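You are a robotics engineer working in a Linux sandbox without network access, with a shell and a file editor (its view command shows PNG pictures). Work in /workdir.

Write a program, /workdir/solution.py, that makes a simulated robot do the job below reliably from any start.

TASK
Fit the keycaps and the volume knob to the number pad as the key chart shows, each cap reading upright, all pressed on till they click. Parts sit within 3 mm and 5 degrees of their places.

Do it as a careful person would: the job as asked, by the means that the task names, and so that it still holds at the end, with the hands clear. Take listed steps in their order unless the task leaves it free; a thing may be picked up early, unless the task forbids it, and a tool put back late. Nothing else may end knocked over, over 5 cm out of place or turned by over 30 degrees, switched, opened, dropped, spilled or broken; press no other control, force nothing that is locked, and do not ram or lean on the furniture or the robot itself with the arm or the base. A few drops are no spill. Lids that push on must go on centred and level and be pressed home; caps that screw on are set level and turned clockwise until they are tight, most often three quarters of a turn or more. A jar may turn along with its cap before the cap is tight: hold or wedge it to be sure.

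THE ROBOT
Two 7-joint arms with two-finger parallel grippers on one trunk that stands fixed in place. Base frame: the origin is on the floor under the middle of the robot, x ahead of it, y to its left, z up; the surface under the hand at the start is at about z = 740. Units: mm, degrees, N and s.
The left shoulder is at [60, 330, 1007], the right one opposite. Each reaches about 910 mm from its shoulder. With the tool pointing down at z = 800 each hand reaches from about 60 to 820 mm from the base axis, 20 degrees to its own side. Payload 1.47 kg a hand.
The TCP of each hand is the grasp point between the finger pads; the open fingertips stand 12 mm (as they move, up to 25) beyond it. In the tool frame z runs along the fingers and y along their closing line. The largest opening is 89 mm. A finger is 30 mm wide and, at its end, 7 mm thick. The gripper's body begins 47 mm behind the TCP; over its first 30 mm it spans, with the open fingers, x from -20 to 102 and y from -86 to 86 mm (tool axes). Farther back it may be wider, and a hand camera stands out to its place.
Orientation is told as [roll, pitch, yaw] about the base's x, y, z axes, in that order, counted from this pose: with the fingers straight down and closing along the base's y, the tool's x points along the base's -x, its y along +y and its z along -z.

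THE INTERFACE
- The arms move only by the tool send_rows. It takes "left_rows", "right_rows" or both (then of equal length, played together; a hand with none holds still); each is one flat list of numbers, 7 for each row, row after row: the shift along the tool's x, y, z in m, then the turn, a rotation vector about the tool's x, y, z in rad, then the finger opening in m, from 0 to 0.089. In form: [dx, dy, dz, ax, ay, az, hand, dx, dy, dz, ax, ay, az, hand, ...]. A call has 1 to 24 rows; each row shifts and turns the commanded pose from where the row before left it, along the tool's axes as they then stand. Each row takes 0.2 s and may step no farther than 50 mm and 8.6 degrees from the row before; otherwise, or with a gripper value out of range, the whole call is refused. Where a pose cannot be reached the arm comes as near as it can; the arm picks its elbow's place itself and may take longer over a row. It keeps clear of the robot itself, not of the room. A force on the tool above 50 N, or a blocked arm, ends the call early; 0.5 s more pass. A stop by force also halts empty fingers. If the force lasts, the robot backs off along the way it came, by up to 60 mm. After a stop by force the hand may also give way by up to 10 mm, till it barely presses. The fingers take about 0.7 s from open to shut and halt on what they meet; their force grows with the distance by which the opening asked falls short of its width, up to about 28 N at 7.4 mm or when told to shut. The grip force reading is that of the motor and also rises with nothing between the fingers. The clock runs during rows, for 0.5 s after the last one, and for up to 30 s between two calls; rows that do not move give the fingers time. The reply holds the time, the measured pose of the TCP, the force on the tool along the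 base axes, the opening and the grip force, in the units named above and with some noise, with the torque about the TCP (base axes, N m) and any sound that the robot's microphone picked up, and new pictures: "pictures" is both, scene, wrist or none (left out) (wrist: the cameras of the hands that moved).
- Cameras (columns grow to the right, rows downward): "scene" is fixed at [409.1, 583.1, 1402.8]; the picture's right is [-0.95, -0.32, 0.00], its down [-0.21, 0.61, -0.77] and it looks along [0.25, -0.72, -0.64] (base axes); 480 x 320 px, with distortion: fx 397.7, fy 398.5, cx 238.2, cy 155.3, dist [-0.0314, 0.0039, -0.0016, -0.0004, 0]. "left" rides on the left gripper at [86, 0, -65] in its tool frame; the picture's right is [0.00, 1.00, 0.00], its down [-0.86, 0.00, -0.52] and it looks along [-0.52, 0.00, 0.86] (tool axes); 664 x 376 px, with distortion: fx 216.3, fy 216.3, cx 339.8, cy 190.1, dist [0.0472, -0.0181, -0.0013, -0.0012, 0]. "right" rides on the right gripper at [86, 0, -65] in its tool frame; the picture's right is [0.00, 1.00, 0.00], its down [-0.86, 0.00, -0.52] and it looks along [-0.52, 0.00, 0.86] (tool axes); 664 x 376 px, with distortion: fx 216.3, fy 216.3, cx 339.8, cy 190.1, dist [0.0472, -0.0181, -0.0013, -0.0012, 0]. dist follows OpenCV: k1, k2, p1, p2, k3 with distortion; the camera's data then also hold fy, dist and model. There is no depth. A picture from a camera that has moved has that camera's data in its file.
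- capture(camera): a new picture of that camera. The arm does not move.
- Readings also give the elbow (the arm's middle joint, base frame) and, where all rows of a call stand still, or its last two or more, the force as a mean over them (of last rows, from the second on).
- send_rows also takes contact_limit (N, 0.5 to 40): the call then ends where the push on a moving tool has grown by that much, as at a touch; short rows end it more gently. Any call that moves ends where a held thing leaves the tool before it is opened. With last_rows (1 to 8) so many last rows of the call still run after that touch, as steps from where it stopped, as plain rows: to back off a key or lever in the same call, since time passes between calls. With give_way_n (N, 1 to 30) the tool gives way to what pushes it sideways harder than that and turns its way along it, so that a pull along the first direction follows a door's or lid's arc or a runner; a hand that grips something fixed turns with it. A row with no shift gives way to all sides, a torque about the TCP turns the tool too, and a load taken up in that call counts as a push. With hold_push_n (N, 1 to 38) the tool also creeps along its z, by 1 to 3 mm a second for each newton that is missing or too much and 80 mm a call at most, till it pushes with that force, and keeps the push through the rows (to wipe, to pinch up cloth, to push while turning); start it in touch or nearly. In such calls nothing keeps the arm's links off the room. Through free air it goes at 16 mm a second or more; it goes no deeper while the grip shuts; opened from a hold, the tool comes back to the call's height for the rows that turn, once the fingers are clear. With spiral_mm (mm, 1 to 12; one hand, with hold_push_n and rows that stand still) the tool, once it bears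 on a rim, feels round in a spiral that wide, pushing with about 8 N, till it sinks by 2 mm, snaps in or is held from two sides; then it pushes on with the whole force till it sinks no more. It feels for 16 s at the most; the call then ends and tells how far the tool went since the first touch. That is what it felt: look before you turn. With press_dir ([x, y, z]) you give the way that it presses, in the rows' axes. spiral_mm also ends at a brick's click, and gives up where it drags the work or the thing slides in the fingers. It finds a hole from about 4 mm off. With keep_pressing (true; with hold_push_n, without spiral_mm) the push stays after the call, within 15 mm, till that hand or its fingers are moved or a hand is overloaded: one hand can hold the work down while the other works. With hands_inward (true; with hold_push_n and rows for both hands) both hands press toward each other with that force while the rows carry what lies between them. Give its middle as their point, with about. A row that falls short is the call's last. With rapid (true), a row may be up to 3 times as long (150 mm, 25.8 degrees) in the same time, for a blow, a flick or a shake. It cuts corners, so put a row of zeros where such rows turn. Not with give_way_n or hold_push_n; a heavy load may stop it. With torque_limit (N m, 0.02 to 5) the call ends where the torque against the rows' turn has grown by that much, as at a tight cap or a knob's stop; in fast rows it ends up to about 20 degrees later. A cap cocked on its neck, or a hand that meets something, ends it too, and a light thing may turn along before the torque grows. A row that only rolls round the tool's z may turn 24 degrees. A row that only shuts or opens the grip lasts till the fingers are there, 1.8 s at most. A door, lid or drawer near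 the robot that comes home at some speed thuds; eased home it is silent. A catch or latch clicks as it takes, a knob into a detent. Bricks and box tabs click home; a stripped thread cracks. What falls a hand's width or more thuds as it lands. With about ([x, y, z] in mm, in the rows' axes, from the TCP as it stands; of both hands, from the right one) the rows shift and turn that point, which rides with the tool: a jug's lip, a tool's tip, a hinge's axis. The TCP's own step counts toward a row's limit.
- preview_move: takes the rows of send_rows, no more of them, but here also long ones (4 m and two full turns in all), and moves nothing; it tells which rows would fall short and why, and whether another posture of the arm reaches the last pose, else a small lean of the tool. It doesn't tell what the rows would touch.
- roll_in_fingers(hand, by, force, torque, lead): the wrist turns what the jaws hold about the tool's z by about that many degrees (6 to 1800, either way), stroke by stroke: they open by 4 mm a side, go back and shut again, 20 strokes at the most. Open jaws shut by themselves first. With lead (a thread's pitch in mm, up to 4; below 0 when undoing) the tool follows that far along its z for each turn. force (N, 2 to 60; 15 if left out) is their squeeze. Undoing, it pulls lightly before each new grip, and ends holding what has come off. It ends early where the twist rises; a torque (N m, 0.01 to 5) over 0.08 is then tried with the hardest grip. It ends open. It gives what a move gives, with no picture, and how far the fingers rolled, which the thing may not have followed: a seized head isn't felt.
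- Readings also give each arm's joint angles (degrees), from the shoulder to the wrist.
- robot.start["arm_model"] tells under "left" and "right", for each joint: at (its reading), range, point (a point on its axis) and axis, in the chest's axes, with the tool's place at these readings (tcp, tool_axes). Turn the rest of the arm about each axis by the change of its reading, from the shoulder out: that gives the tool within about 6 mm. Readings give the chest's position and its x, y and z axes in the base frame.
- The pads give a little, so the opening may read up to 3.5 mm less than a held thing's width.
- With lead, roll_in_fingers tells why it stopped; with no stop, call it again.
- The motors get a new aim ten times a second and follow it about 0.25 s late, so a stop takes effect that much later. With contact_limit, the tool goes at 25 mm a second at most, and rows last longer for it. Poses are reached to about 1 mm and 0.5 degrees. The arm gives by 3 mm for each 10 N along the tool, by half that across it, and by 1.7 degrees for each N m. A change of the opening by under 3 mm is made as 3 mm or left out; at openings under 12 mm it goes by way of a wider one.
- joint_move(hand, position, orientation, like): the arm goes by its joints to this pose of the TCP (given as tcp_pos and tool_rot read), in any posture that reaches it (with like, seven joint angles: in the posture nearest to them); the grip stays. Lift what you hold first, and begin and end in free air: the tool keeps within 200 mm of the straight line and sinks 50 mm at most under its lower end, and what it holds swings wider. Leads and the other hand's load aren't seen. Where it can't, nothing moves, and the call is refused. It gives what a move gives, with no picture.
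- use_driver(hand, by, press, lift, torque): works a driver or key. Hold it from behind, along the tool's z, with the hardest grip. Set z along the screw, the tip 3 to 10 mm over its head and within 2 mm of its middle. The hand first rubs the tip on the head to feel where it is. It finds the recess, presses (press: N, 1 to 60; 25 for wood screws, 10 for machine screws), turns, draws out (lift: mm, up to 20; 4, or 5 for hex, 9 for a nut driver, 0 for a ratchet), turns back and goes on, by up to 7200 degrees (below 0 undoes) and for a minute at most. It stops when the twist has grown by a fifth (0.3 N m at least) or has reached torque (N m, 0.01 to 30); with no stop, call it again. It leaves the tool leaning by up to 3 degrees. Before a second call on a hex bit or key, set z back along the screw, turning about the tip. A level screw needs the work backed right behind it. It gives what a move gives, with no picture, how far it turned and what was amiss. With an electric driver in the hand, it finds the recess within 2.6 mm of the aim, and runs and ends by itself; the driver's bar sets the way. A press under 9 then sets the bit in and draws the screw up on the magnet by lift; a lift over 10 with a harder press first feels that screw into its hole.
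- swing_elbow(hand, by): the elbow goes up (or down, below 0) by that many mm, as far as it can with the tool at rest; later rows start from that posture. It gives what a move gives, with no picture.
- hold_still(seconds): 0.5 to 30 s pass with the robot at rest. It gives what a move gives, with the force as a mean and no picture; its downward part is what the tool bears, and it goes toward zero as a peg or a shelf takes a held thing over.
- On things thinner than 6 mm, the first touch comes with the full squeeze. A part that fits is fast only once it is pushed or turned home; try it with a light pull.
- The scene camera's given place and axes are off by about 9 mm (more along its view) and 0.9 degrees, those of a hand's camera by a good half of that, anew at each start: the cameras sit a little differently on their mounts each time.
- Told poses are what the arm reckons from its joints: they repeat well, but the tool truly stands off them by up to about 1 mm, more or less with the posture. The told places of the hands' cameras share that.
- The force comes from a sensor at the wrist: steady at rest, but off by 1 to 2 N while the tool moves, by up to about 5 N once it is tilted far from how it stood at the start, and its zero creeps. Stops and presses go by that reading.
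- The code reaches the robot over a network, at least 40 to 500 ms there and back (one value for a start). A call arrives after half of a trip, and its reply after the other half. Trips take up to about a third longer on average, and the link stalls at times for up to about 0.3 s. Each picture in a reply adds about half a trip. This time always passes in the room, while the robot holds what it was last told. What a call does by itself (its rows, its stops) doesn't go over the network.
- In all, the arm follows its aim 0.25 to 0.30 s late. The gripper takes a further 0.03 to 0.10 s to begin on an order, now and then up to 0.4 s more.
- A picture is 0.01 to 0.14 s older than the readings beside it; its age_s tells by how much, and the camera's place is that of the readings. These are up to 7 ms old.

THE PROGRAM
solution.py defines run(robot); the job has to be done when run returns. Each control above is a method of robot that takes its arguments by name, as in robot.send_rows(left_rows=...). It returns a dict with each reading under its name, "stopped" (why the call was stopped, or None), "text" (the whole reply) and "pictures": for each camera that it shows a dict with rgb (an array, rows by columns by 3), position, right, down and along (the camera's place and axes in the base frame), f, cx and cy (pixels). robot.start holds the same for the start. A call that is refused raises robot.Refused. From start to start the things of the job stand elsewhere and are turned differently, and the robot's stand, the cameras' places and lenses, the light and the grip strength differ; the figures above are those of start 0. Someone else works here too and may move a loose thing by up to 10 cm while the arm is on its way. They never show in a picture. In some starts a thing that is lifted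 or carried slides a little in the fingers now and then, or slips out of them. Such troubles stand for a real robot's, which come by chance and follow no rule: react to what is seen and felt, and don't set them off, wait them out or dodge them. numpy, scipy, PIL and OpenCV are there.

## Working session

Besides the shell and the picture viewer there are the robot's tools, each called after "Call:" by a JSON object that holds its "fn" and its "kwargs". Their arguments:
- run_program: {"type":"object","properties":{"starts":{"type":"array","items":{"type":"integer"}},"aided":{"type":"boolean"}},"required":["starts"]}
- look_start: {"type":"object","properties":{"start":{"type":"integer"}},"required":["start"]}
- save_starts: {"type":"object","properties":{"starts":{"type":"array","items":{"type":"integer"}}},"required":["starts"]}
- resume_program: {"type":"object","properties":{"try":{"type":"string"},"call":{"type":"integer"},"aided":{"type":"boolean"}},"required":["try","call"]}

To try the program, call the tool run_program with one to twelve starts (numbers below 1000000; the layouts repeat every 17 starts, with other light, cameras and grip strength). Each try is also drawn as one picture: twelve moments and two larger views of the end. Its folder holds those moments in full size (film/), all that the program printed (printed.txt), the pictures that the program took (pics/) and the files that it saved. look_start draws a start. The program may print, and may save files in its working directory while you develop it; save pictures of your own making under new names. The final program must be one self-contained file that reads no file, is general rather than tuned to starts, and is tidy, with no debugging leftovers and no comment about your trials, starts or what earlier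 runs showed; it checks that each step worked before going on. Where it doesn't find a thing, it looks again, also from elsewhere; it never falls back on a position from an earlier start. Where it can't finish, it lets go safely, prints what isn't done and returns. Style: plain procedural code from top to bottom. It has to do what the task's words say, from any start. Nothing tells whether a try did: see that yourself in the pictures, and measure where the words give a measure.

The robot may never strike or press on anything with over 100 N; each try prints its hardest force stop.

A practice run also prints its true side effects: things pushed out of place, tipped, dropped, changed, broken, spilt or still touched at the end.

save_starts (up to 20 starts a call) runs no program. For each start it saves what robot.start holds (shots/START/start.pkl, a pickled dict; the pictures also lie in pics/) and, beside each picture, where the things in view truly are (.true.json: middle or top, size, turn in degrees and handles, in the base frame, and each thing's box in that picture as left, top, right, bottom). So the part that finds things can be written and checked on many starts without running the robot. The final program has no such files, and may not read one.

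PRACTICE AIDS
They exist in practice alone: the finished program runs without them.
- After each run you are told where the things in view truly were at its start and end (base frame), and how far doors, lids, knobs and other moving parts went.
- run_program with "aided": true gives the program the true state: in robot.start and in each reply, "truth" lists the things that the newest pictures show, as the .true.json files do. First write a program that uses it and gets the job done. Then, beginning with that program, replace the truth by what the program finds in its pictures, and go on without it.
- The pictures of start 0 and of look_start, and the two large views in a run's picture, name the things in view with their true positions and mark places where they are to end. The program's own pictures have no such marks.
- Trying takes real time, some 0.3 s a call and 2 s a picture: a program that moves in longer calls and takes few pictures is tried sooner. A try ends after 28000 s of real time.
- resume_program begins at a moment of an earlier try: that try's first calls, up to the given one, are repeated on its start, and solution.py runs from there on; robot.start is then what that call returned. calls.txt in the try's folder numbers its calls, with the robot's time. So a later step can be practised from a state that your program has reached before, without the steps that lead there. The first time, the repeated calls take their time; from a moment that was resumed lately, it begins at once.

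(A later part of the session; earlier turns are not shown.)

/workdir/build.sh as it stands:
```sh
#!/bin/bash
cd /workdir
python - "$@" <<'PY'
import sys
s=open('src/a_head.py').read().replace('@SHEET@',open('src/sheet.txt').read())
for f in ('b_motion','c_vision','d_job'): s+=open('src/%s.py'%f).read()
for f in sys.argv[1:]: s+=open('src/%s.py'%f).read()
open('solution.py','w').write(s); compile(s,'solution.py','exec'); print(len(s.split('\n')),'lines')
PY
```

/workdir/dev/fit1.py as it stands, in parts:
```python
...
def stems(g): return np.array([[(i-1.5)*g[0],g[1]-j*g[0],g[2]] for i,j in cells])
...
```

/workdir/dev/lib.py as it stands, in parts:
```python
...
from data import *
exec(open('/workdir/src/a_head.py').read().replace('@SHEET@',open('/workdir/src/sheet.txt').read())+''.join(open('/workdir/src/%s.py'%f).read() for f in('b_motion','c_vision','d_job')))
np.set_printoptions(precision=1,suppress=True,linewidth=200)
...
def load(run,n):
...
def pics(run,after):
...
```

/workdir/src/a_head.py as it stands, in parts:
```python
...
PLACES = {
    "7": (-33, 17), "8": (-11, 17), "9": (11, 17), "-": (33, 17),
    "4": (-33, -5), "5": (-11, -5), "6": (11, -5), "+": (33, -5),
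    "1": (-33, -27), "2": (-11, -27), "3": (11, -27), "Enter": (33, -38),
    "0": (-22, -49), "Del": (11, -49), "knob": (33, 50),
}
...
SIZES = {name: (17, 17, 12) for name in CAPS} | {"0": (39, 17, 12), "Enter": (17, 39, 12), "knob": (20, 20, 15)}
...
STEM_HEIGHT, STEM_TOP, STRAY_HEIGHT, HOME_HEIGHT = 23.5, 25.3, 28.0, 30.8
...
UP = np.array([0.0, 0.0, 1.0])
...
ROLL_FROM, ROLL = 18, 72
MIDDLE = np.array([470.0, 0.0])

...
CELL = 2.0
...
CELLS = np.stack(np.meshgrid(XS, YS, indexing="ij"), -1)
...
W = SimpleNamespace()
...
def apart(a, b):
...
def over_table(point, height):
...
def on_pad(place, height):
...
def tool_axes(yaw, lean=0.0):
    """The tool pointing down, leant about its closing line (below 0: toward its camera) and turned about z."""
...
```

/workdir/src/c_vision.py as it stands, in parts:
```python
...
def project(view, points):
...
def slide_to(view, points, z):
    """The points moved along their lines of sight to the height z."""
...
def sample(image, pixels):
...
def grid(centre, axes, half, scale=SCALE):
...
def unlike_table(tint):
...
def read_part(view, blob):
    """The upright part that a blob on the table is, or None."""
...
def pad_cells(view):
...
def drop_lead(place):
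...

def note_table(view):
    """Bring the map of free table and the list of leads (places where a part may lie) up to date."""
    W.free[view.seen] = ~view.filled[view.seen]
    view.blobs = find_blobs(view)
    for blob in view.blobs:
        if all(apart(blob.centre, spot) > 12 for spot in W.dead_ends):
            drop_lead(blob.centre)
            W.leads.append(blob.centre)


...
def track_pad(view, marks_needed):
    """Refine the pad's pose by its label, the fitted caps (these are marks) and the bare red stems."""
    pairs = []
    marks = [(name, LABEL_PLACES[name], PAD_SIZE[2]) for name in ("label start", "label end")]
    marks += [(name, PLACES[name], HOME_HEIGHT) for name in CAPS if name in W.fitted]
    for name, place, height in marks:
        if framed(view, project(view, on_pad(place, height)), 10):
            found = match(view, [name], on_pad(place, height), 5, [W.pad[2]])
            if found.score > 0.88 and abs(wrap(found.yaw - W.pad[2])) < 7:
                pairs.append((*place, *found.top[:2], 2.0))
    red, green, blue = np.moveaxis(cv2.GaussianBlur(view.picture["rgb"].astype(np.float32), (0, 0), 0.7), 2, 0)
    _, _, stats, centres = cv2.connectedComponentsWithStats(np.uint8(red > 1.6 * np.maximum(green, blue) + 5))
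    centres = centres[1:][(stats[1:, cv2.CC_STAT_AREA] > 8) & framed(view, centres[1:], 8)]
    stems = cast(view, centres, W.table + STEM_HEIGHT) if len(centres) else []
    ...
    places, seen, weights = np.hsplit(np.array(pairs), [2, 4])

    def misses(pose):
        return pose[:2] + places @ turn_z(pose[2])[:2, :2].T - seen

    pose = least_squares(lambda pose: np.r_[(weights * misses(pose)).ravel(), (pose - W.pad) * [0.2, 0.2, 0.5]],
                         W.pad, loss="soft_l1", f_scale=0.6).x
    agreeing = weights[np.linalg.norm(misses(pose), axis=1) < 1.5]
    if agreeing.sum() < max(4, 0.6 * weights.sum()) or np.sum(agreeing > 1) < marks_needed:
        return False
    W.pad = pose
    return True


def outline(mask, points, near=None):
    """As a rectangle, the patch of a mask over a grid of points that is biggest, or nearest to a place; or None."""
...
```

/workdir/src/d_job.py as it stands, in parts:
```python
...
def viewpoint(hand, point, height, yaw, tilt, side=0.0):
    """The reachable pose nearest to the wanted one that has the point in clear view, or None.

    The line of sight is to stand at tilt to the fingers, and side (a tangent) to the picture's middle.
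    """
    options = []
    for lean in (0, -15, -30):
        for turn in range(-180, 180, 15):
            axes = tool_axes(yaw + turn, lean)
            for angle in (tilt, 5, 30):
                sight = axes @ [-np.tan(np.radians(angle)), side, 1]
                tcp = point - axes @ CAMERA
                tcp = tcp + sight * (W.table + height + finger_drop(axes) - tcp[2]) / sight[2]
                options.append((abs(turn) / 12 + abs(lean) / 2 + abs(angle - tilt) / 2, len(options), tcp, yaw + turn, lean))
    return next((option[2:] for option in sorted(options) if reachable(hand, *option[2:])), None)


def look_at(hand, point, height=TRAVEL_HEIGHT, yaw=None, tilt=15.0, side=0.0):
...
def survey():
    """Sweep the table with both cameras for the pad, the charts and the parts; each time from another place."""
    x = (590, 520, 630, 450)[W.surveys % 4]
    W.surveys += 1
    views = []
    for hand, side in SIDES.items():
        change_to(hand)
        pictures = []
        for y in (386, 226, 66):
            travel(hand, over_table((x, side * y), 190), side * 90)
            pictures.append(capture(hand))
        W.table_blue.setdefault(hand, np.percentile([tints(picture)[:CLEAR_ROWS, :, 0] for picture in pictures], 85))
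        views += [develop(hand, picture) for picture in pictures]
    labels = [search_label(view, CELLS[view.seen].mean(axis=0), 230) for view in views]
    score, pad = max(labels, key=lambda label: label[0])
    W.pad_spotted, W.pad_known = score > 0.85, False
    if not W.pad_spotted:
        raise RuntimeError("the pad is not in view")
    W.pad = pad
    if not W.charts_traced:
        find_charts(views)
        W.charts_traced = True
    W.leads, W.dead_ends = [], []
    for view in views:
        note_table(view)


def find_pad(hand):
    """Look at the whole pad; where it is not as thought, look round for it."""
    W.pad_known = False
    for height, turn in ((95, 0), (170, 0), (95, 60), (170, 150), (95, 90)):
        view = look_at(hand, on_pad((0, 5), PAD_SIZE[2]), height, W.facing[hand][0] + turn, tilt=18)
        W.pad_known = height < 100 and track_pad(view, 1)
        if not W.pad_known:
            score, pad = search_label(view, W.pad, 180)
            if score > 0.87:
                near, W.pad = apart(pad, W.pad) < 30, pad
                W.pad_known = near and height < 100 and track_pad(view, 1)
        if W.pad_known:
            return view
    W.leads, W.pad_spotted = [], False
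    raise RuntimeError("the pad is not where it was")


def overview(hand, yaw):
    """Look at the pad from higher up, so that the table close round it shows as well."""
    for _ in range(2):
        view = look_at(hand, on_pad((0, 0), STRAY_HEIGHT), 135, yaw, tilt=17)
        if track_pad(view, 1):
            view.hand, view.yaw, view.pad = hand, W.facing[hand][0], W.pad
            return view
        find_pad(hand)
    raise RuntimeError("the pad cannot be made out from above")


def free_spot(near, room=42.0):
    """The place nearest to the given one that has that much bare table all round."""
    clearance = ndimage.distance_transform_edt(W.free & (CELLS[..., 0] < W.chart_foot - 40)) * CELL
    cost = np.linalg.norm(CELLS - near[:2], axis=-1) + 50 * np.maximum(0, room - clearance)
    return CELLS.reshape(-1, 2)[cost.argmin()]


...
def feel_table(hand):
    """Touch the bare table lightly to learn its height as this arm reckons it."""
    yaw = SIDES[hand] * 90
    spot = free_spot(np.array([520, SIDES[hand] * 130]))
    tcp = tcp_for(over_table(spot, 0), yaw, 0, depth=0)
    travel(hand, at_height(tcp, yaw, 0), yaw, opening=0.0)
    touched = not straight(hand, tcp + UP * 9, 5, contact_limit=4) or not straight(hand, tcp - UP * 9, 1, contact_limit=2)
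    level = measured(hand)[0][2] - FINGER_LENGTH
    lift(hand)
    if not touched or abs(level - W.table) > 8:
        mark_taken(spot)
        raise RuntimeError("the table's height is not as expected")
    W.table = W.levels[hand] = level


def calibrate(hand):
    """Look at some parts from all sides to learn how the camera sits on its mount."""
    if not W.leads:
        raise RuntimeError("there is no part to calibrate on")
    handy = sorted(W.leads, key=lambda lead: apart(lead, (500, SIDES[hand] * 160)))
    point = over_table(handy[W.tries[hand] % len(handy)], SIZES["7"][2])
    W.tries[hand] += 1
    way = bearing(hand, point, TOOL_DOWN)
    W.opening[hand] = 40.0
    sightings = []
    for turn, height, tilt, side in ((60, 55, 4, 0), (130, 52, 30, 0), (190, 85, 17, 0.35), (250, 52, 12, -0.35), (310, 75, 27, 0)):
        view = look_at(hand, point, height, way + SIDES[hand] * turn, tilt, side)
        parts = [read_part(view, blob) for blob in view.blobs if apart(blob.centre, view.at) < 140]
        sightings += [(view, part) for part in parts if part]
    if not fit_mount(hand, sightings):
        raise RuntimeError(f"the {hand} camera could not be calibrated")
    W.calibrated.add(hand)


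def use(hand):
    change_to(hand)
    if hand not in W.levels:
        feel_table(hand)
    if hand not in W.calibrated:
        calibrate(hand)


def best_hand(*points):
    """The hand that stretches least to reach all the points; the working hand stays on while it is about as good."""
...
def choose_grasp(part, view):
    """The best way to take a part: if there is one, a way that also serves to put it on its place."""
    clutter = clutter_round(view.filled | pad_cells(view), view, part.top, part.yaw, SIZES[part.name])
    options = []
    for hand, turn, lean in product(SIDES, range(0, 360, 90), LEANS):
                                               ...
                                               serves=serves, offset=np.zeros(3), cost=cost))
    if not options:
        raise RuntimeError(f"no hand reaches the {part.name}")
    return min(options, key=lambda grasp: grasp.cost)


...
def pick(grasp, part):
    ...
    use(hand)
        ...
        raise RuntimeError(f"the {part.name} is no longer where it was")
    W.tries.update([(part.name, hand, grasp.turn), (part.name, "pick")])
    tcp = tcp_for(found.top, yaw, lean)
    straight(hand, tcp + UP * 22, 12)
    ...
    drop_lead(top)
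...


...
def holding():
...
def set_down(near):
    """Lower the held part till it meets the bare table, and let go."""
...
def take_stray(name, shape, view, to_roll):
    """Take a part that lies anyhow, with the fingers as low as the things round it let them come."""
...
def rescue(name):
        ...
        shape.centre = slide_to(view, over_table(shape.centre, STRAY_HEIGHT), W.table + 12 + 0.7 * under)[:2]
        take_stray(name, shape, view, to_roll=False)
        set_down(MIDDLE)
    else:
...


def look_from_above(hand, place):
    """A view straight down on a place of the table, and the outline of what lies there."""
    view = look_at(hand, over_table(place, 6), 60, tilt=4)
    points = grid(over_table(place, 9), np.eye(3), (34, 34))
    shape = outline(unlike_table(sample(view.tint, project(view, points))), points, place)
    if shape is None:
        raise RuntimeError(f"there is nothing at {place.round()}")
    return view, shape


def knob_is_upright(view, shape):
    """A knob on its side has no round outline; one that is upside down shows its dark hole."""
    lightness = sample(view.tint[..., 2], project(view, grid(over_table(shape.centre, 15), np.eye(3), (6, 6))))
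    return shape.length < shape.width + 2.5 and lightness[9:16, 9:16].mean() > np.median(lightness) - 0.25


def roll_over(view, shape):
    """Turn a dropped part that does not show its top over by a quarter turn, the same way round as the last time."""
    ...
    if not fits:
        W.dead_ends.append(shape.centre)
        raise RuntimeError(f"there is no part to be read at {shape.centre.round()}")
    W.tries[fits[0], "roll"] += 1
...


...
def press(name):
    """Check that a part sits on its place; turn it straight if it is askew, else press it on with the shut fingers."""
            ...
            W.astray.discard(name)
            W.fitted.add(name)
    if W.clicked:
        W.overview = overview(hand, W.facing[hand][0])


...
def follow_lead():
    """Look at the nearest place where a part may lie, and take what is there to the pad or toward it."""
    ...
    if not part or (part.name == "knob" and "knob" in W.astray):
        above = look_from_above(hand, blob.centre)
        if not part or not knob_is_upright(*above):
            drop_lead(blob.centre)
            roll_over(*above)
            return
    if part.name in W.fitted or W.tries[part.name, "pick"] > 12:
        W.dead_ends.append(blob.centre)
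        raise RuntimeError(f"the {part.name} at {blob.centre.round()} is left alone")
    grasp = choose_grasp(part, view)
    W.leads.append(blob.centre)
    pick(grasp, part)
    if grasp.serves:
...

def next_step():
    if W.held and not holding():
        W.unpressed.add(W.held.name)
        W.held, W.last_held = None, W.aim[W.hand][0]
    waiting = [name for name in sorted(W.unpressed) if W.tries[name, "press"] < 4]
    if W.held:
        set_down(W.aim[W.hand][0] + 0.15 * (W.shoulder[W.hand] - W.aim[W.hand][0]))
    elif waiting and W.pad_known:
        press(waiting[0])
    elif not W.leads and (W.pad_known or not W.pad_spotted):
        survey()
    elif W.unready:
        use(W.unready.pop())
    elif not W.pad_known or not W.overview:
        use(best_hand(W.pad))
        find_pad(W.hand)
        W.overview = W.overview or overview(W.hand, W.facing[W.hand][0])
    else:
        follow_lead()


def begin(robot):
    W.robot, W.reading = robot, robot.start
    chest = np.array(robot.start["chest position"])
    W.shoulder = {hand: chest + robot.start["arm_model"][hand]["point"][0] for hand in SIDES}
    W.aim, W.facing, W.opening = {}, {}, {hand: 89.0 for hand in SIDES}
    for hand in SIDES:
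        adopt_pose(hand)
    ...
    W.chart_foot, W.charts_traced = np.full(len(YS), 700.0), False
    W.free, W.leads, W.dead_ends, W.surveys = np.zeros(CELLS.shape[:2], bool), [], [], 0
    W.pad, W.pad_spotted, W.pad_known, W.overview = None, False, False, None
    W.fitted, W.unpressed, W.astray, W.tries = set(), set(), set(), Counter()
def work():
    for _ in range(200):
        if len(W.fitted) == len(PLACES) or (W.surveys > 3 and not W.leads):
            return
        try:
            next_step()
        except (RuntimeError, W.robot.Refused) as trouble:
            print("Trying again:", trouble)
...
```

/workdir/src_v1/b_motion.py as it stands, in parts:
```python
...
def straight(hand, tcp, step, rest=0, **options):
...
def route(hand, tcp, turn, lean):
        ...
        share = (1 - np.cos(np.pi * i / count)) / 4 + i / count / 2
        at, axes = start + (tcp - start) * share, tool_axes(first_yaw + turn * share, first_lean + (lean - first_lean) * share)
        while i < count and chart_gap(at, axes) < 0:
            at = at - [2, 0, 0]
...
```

```bash
cd /workdir && rm -rf src_v2 && cp -r src src_v2 && python - <<'EOF'
import re
def sub(f,a,b):
    s=open(f).read(); assert s.count(a)==1,(f,a,s.count(a)); open(f,'w').write(s.replace(a,b))
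V='src/c_vision.py'; J='src/d_job.py'; M='src/b_motion.py'
sub(V,'''    """Refine the pad's pose by its label, the fitted caps (these are marks) and the bare red stems."""
''','''    """Refine the pad's pose by its label, the fitted caps (these are marks) and the bare red stems.

    The stems alone would also fit a pad that was shifted by a whole key, unless nearly all of them show.
    """
''')
sub(V,'''    if agreeing.sum() < max(4, 0.6 * weights.sum()) or np.sum(agreeing > 1) < marks_needed:
        return False
''','''    unmistakable = np.sum(agreeing > 1) >= marks_needed or len(agreeing) >= 10
    if not unmistakable or agreeing.sum() < max(4, 0.6 * weights.sum()):
        return False
''')
sub(V,'''def note_table(view):''','''def give_up_on(place):
    drop_lead(place)
    W.dead_ends.append(place)


def note_table(view):''')
sub(V,"apart(blob.centre, spot) > 12 for spot","apart(blob.centre, spot) > 14 for spot")
sub(J,'''    x = (590, 520, 630, 450)[W.surveys % 4]
    W.surveys += 1
''','''    x = (590, 520, 630, 450)[W.tries["survey", len(W.fitted)] % 4]
    W.tries["survey", len(W.fitted)] += 1
''')
sub(J,'''    W.pad_spotted, W.pad_known = score > 0.85, False
    if not W.pad_spotted:
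        raise RuntimeError("the pad is not in view")
    W.pad = pad
''','''    if score > 0.85:
        W.pad = pad
    if W.pad is None:
        raise RuntimeError("the pad is not in view")
    W.pad_spotted, W.pad_known = True, False
''')
sub(J,'''    for _ in range(2):
        view = look_at(hand, on_pad((0, 0), STRAY_HEIGHT), 135, yaw, tilt=17)
        if track_pad(view, 1):
            view.hand, view.yaw, view.pad = hand, W.facing[hand][0], W.pad
            return view
        find_pad(hand)
    raise RuntimeError("the pad cannot be made out from above")
''','''    view = look_at(hand, on_pad((0, 0), STRAY_HEIGHT), 135, yaw, tilt=17)
    if not track_pad(view, 1):
        find_pad(hand)
        view = look_at(hand, on_pad((0, 0), STRAY_HEIGHT), 135, yaw, tilt=17)
    view.hand, view.yaw, view.pad = hand, W.facing[hand][0], W.pad
    return view
''')
sub(J,'''        if W.pad_known:
            return view
''','''        if W.pad_known:
            return
''')
sub(J,'''        take_stray(name, shape, view, to_roll=False)
''','''        if not under:
            view, shape = look_from_above(hand, shape.centre)
        take_stray(name, shape, view, to_roll=False)
''')
old=open(J).read()
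a=old.index('def look_from_above'); b=old.index('def knob_is_upright')
s=old[:a]+old[b:]
s=s.replace('''def free_spot(''','''def look_from_above(hand, place):
    """A view straight down on a place of the table, and the outline of what lies there."""
    view = look_at(hand, over_table(place, 6), 60, tilt=4)
    points = grid(over_table(place, 9), np.eye(3), (34, 34))
    cells = np.moveaxis(slide_to(view, points, W.table + 6)[..., :2] - CELLS[0, 0], 2, 0) / CELL
    beside_pad = ~ndimage.map_coordinates(pad_cells(view), cells, order=0)
    shape = outline(unlike_table(sample(view.tint, project(view, points))) & beside_pad, points, place)
    if shape is None:
        raise RuntimeError(f"there is nothing at {place.round()}")
    return view, shape


def free_spot(''')
open(J,'w').write(s)
sub(J,'''        W.dead_ends.append(shape.centre)
        raise RuntimeError(f"there is no part to be read''','''        raise RuntimeError(f"there is no part to be read''')
sub(J,'''    W.tries.update([(part.name, hand, grasp.turn), (part.name, "pick")])
''','')
sub(J,'''    use(hand)
    top = over_table(part.top, SIZES[part.name][2])
''','''    W.tries.update([(part.name, "pick"), (part.name, hand, grasp.turn)])
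    use(hand)
    top = over_table(part.top, SIZES[part.name][2])
''')
sub(J,'''            W.fitted.add(name)
    if W.clicked:
        W.overview = overview(hand, W.facing[hand][0])
''','''            W.fitted.add(name)
            W.overview = None
''')
sub(J,'''        above = look_from_above(hand, blob.centre)
        if not part or not knob_is_upright(*above):
            drop_lead(blob.centre)
            roll_over(*above)
            return
    if part.name in W.fitted or W.tries[part.name, "pick"] > 12:
        W.dead_ends.append(blob.centre)
        raise RuntimeError(f"the {part.name} at {blob.centre.round()} is left alone")
    grasp = choose_grasp(part, view)
    W.leads.append(blob.centre)
''','''        give_up_on(blob.centre)
        view, blob = look_from_above(hand, blob.centre)
        part = read_part(view, blob)
        if not part or (part.name == "knob" and not knob_is_upright(view, blob)):
            roll_over(view, blob)
            return
    grasp = choose_grasp(part, view)
    if not grasp or part.name in W.fitted or W.tries[part.name, "pick"] > 16:
        give_up_on(blob.centre)
        raise RuntimeError(f"the {part.name} at {blob.centre.round()} is left alone")
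    W.leads.append(blob.centre)
''')
sub(J,'''    if not options:
        raise RuntimeError(f"no hand reaches the {part.name}")
    return min(options, key=lambda grasp: grasp.cost)
''','''    return min(options, key=lambda grasp: grasp.cost, default=None)
''')
sub(J,'''"""The best way to take a part: if there is one, a way that also serves to put it on its place."""''','''"""The best way to take a part, or None. A way that also serves to put it on its place is preferred."""''')
old=open(J).read()
a=old.index('def next_step'); b=old.index('def begin')
open(J,'w').write(old[:a]+'''def next_step():
    """Do what is due next. Return False once nothing more can be done."""
    if W.held and not holding():
        W.unpressed.add(W.held.name)
        W.held, W.last_held = None, W.aim[W.hand][0]
    waiting = [name for name in sorted(W.unpressed) if W.tries[name, "press"] < 4]
    if W.held:
        set_down(W.aim[W.hand][0] + 0.15 * (W.shoulder[W.hand] - W.aim[W.hand][0]))
    elif W.pad_known and not W.overview:
        W.overview = overview(W.hand, W.facing[W.hand][0])
    elif W.pad_known and waiting:
        press(waiting[0])
    elif not W.leads and (W.pad_known or not W.pad_spotted):
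        if W.tries["survey", len(W.fitted)] > 5:
            return False
        survey()
    elif W.unready:
        use(W.unready.pop())
    elif not W.pad_known:
        use(best_hand(W.pad))
        find_pad(W.hand)
    else:
        follow_lead()
    return True


'''+old[b:])
sub(J,'''    W.free, W.leads, W.dead_ends, W.surveys = np.zeros(CELLS.shape[:2], bool), [], [], 0
''','''    W.free, W.leads, W.dead_ends = np.zeros(CELLS.shape[:2], bool), [], []
''')
sub(J,'''    for _ in range(200):
        if len(W.fitted) == len(PLACES) or (W.surveys > 3 and not W.leads):
            return
        try:
            next_step()
''','''    for _ in range(300):
        try:
            if len(W.fitted) == len(PLACES) or not next_step():
                return
''')
# long lines
sub(M,'''        at, axes = start + (tcp - start) * share, tool_axes(first_yaw + turn * share, first_lean + (lean - first_lean) * share)
''','''        at = start + (tcp - start) * share
        axes = tool_axes(first_yaw + turn * share, first_lean + (lean - first_lean) * share)
''')
sub(J,'''                options.append((abs(turn) / 12 + abs(lean) / 2 + abs(angle - tilt) / 2, len(options), tcp, yaw + turn, lean))
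''','''                cost = abs(turn) / 12 + abs(lean) / 2 + abs(angle - tilt) / 2
                options.append((cost, len(options), tcp, yaw + turn, lean))
''')
sub(J,'''    touched = not straight(hand, tcp + UP * 9, 5, contact_limit=4) or not straight(hand, tcp - UP * 9, 1, contact_limit=2)
''','''    touched = not (straight(hand, tcp + UP * 9, 5, contact_limit=4)
                   and straight(hand, tcp - UP * 9, 1, contact_limit=2))
''')
sub(J,'''    for turn, height, tilt, side in ((60, 55, 4, 0), (130, 52, 30, 0), (190, 85, 17, 0.35), (250, 52, 12, -0.35), (310, 75, 27, 0)):
''','''    for turn, height, tilt, side in CALIBRATION_VIEWS:
''')
sub('src/a_head.py','''MIDDLE = np.array''','''CALIBRATION_VIEWS = ((60, 55, 4, 0), (130, 52, 30, 0), (190, 85, 17, 0.35), (250, 52, 12, -0.35), (310, 75, 27, 0))
MIDDLE = np.array''')
EOF
./build.sh && awk 'length>120{print FILENAME": "FNR": "length}' solution.py; python -m pyflakes solution.py 2>&1 | head; grep -n "surveys" src/*.py dev/lib.py
cat > dev/w7.py <<'EOF'
exec(open('/workdir/dev/lib.py').read())
for run,n in (('018_start16',50),('018_start16',64),('018_start16',119)):
    s,v=load(run,n); place=np.array([668.3,330.])
    globals()['look_at']=lambda *a,**k:v
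    print(look_from_above(s['hand'],place)[1], s['T']['one']['centre'], s['T']['one']['yaw'])
for n in pics('018_start10','=track_pad 1 -> False'):
    s,v=load('018_start10',n); print(n,track_pad(v,1),W.pad,s['T']['number']['centre'],s['T']['number']['yaw'])
EOF
python dev/w7.py
```

```text
1269 lines
python3.13: No module named pyflakes
namespace(centre=array([667., 328.]), length=20.665576934814453, width=19.550838470458984, yaw=149.03625106811523) [667.0, 327.0, 746.0] 60.0
namespace(centre=array([667.1, 328.8]), length=20.73069190979004, width=16.41179656982422, yaw=149.7435531616211) [667.0, 327.0, 746.0] 60.0
namespace(centre=array([667.3, 328.3]), length=20.4787540435791, width=18.679218292236328, yaw=149.7435646057129) [667.0, 327.0, 746.0] 60.0
21 True [ 485.8 -105.7   94.4] [485.0, -106.0, 754.0] 94.0
22 True [ 485.8 -105.5   94.4] [485.0, -106.0, 754.0] 94.0
24 True [ 485.5 -105.5   94.4] [485.0, -106.0, 754.0] 94.0
26 True [ 486.1 -105.3   94.3] [485.0, -106.0, 754.0] 94.0
```

```bash
cd /workdir && ./build.sh z_dev && df -h . | tail -1 && du -sh runs
```

```text
1335 lines
/dev/vda        252G  4.4G   77G   6% /
2.9G	runs
```

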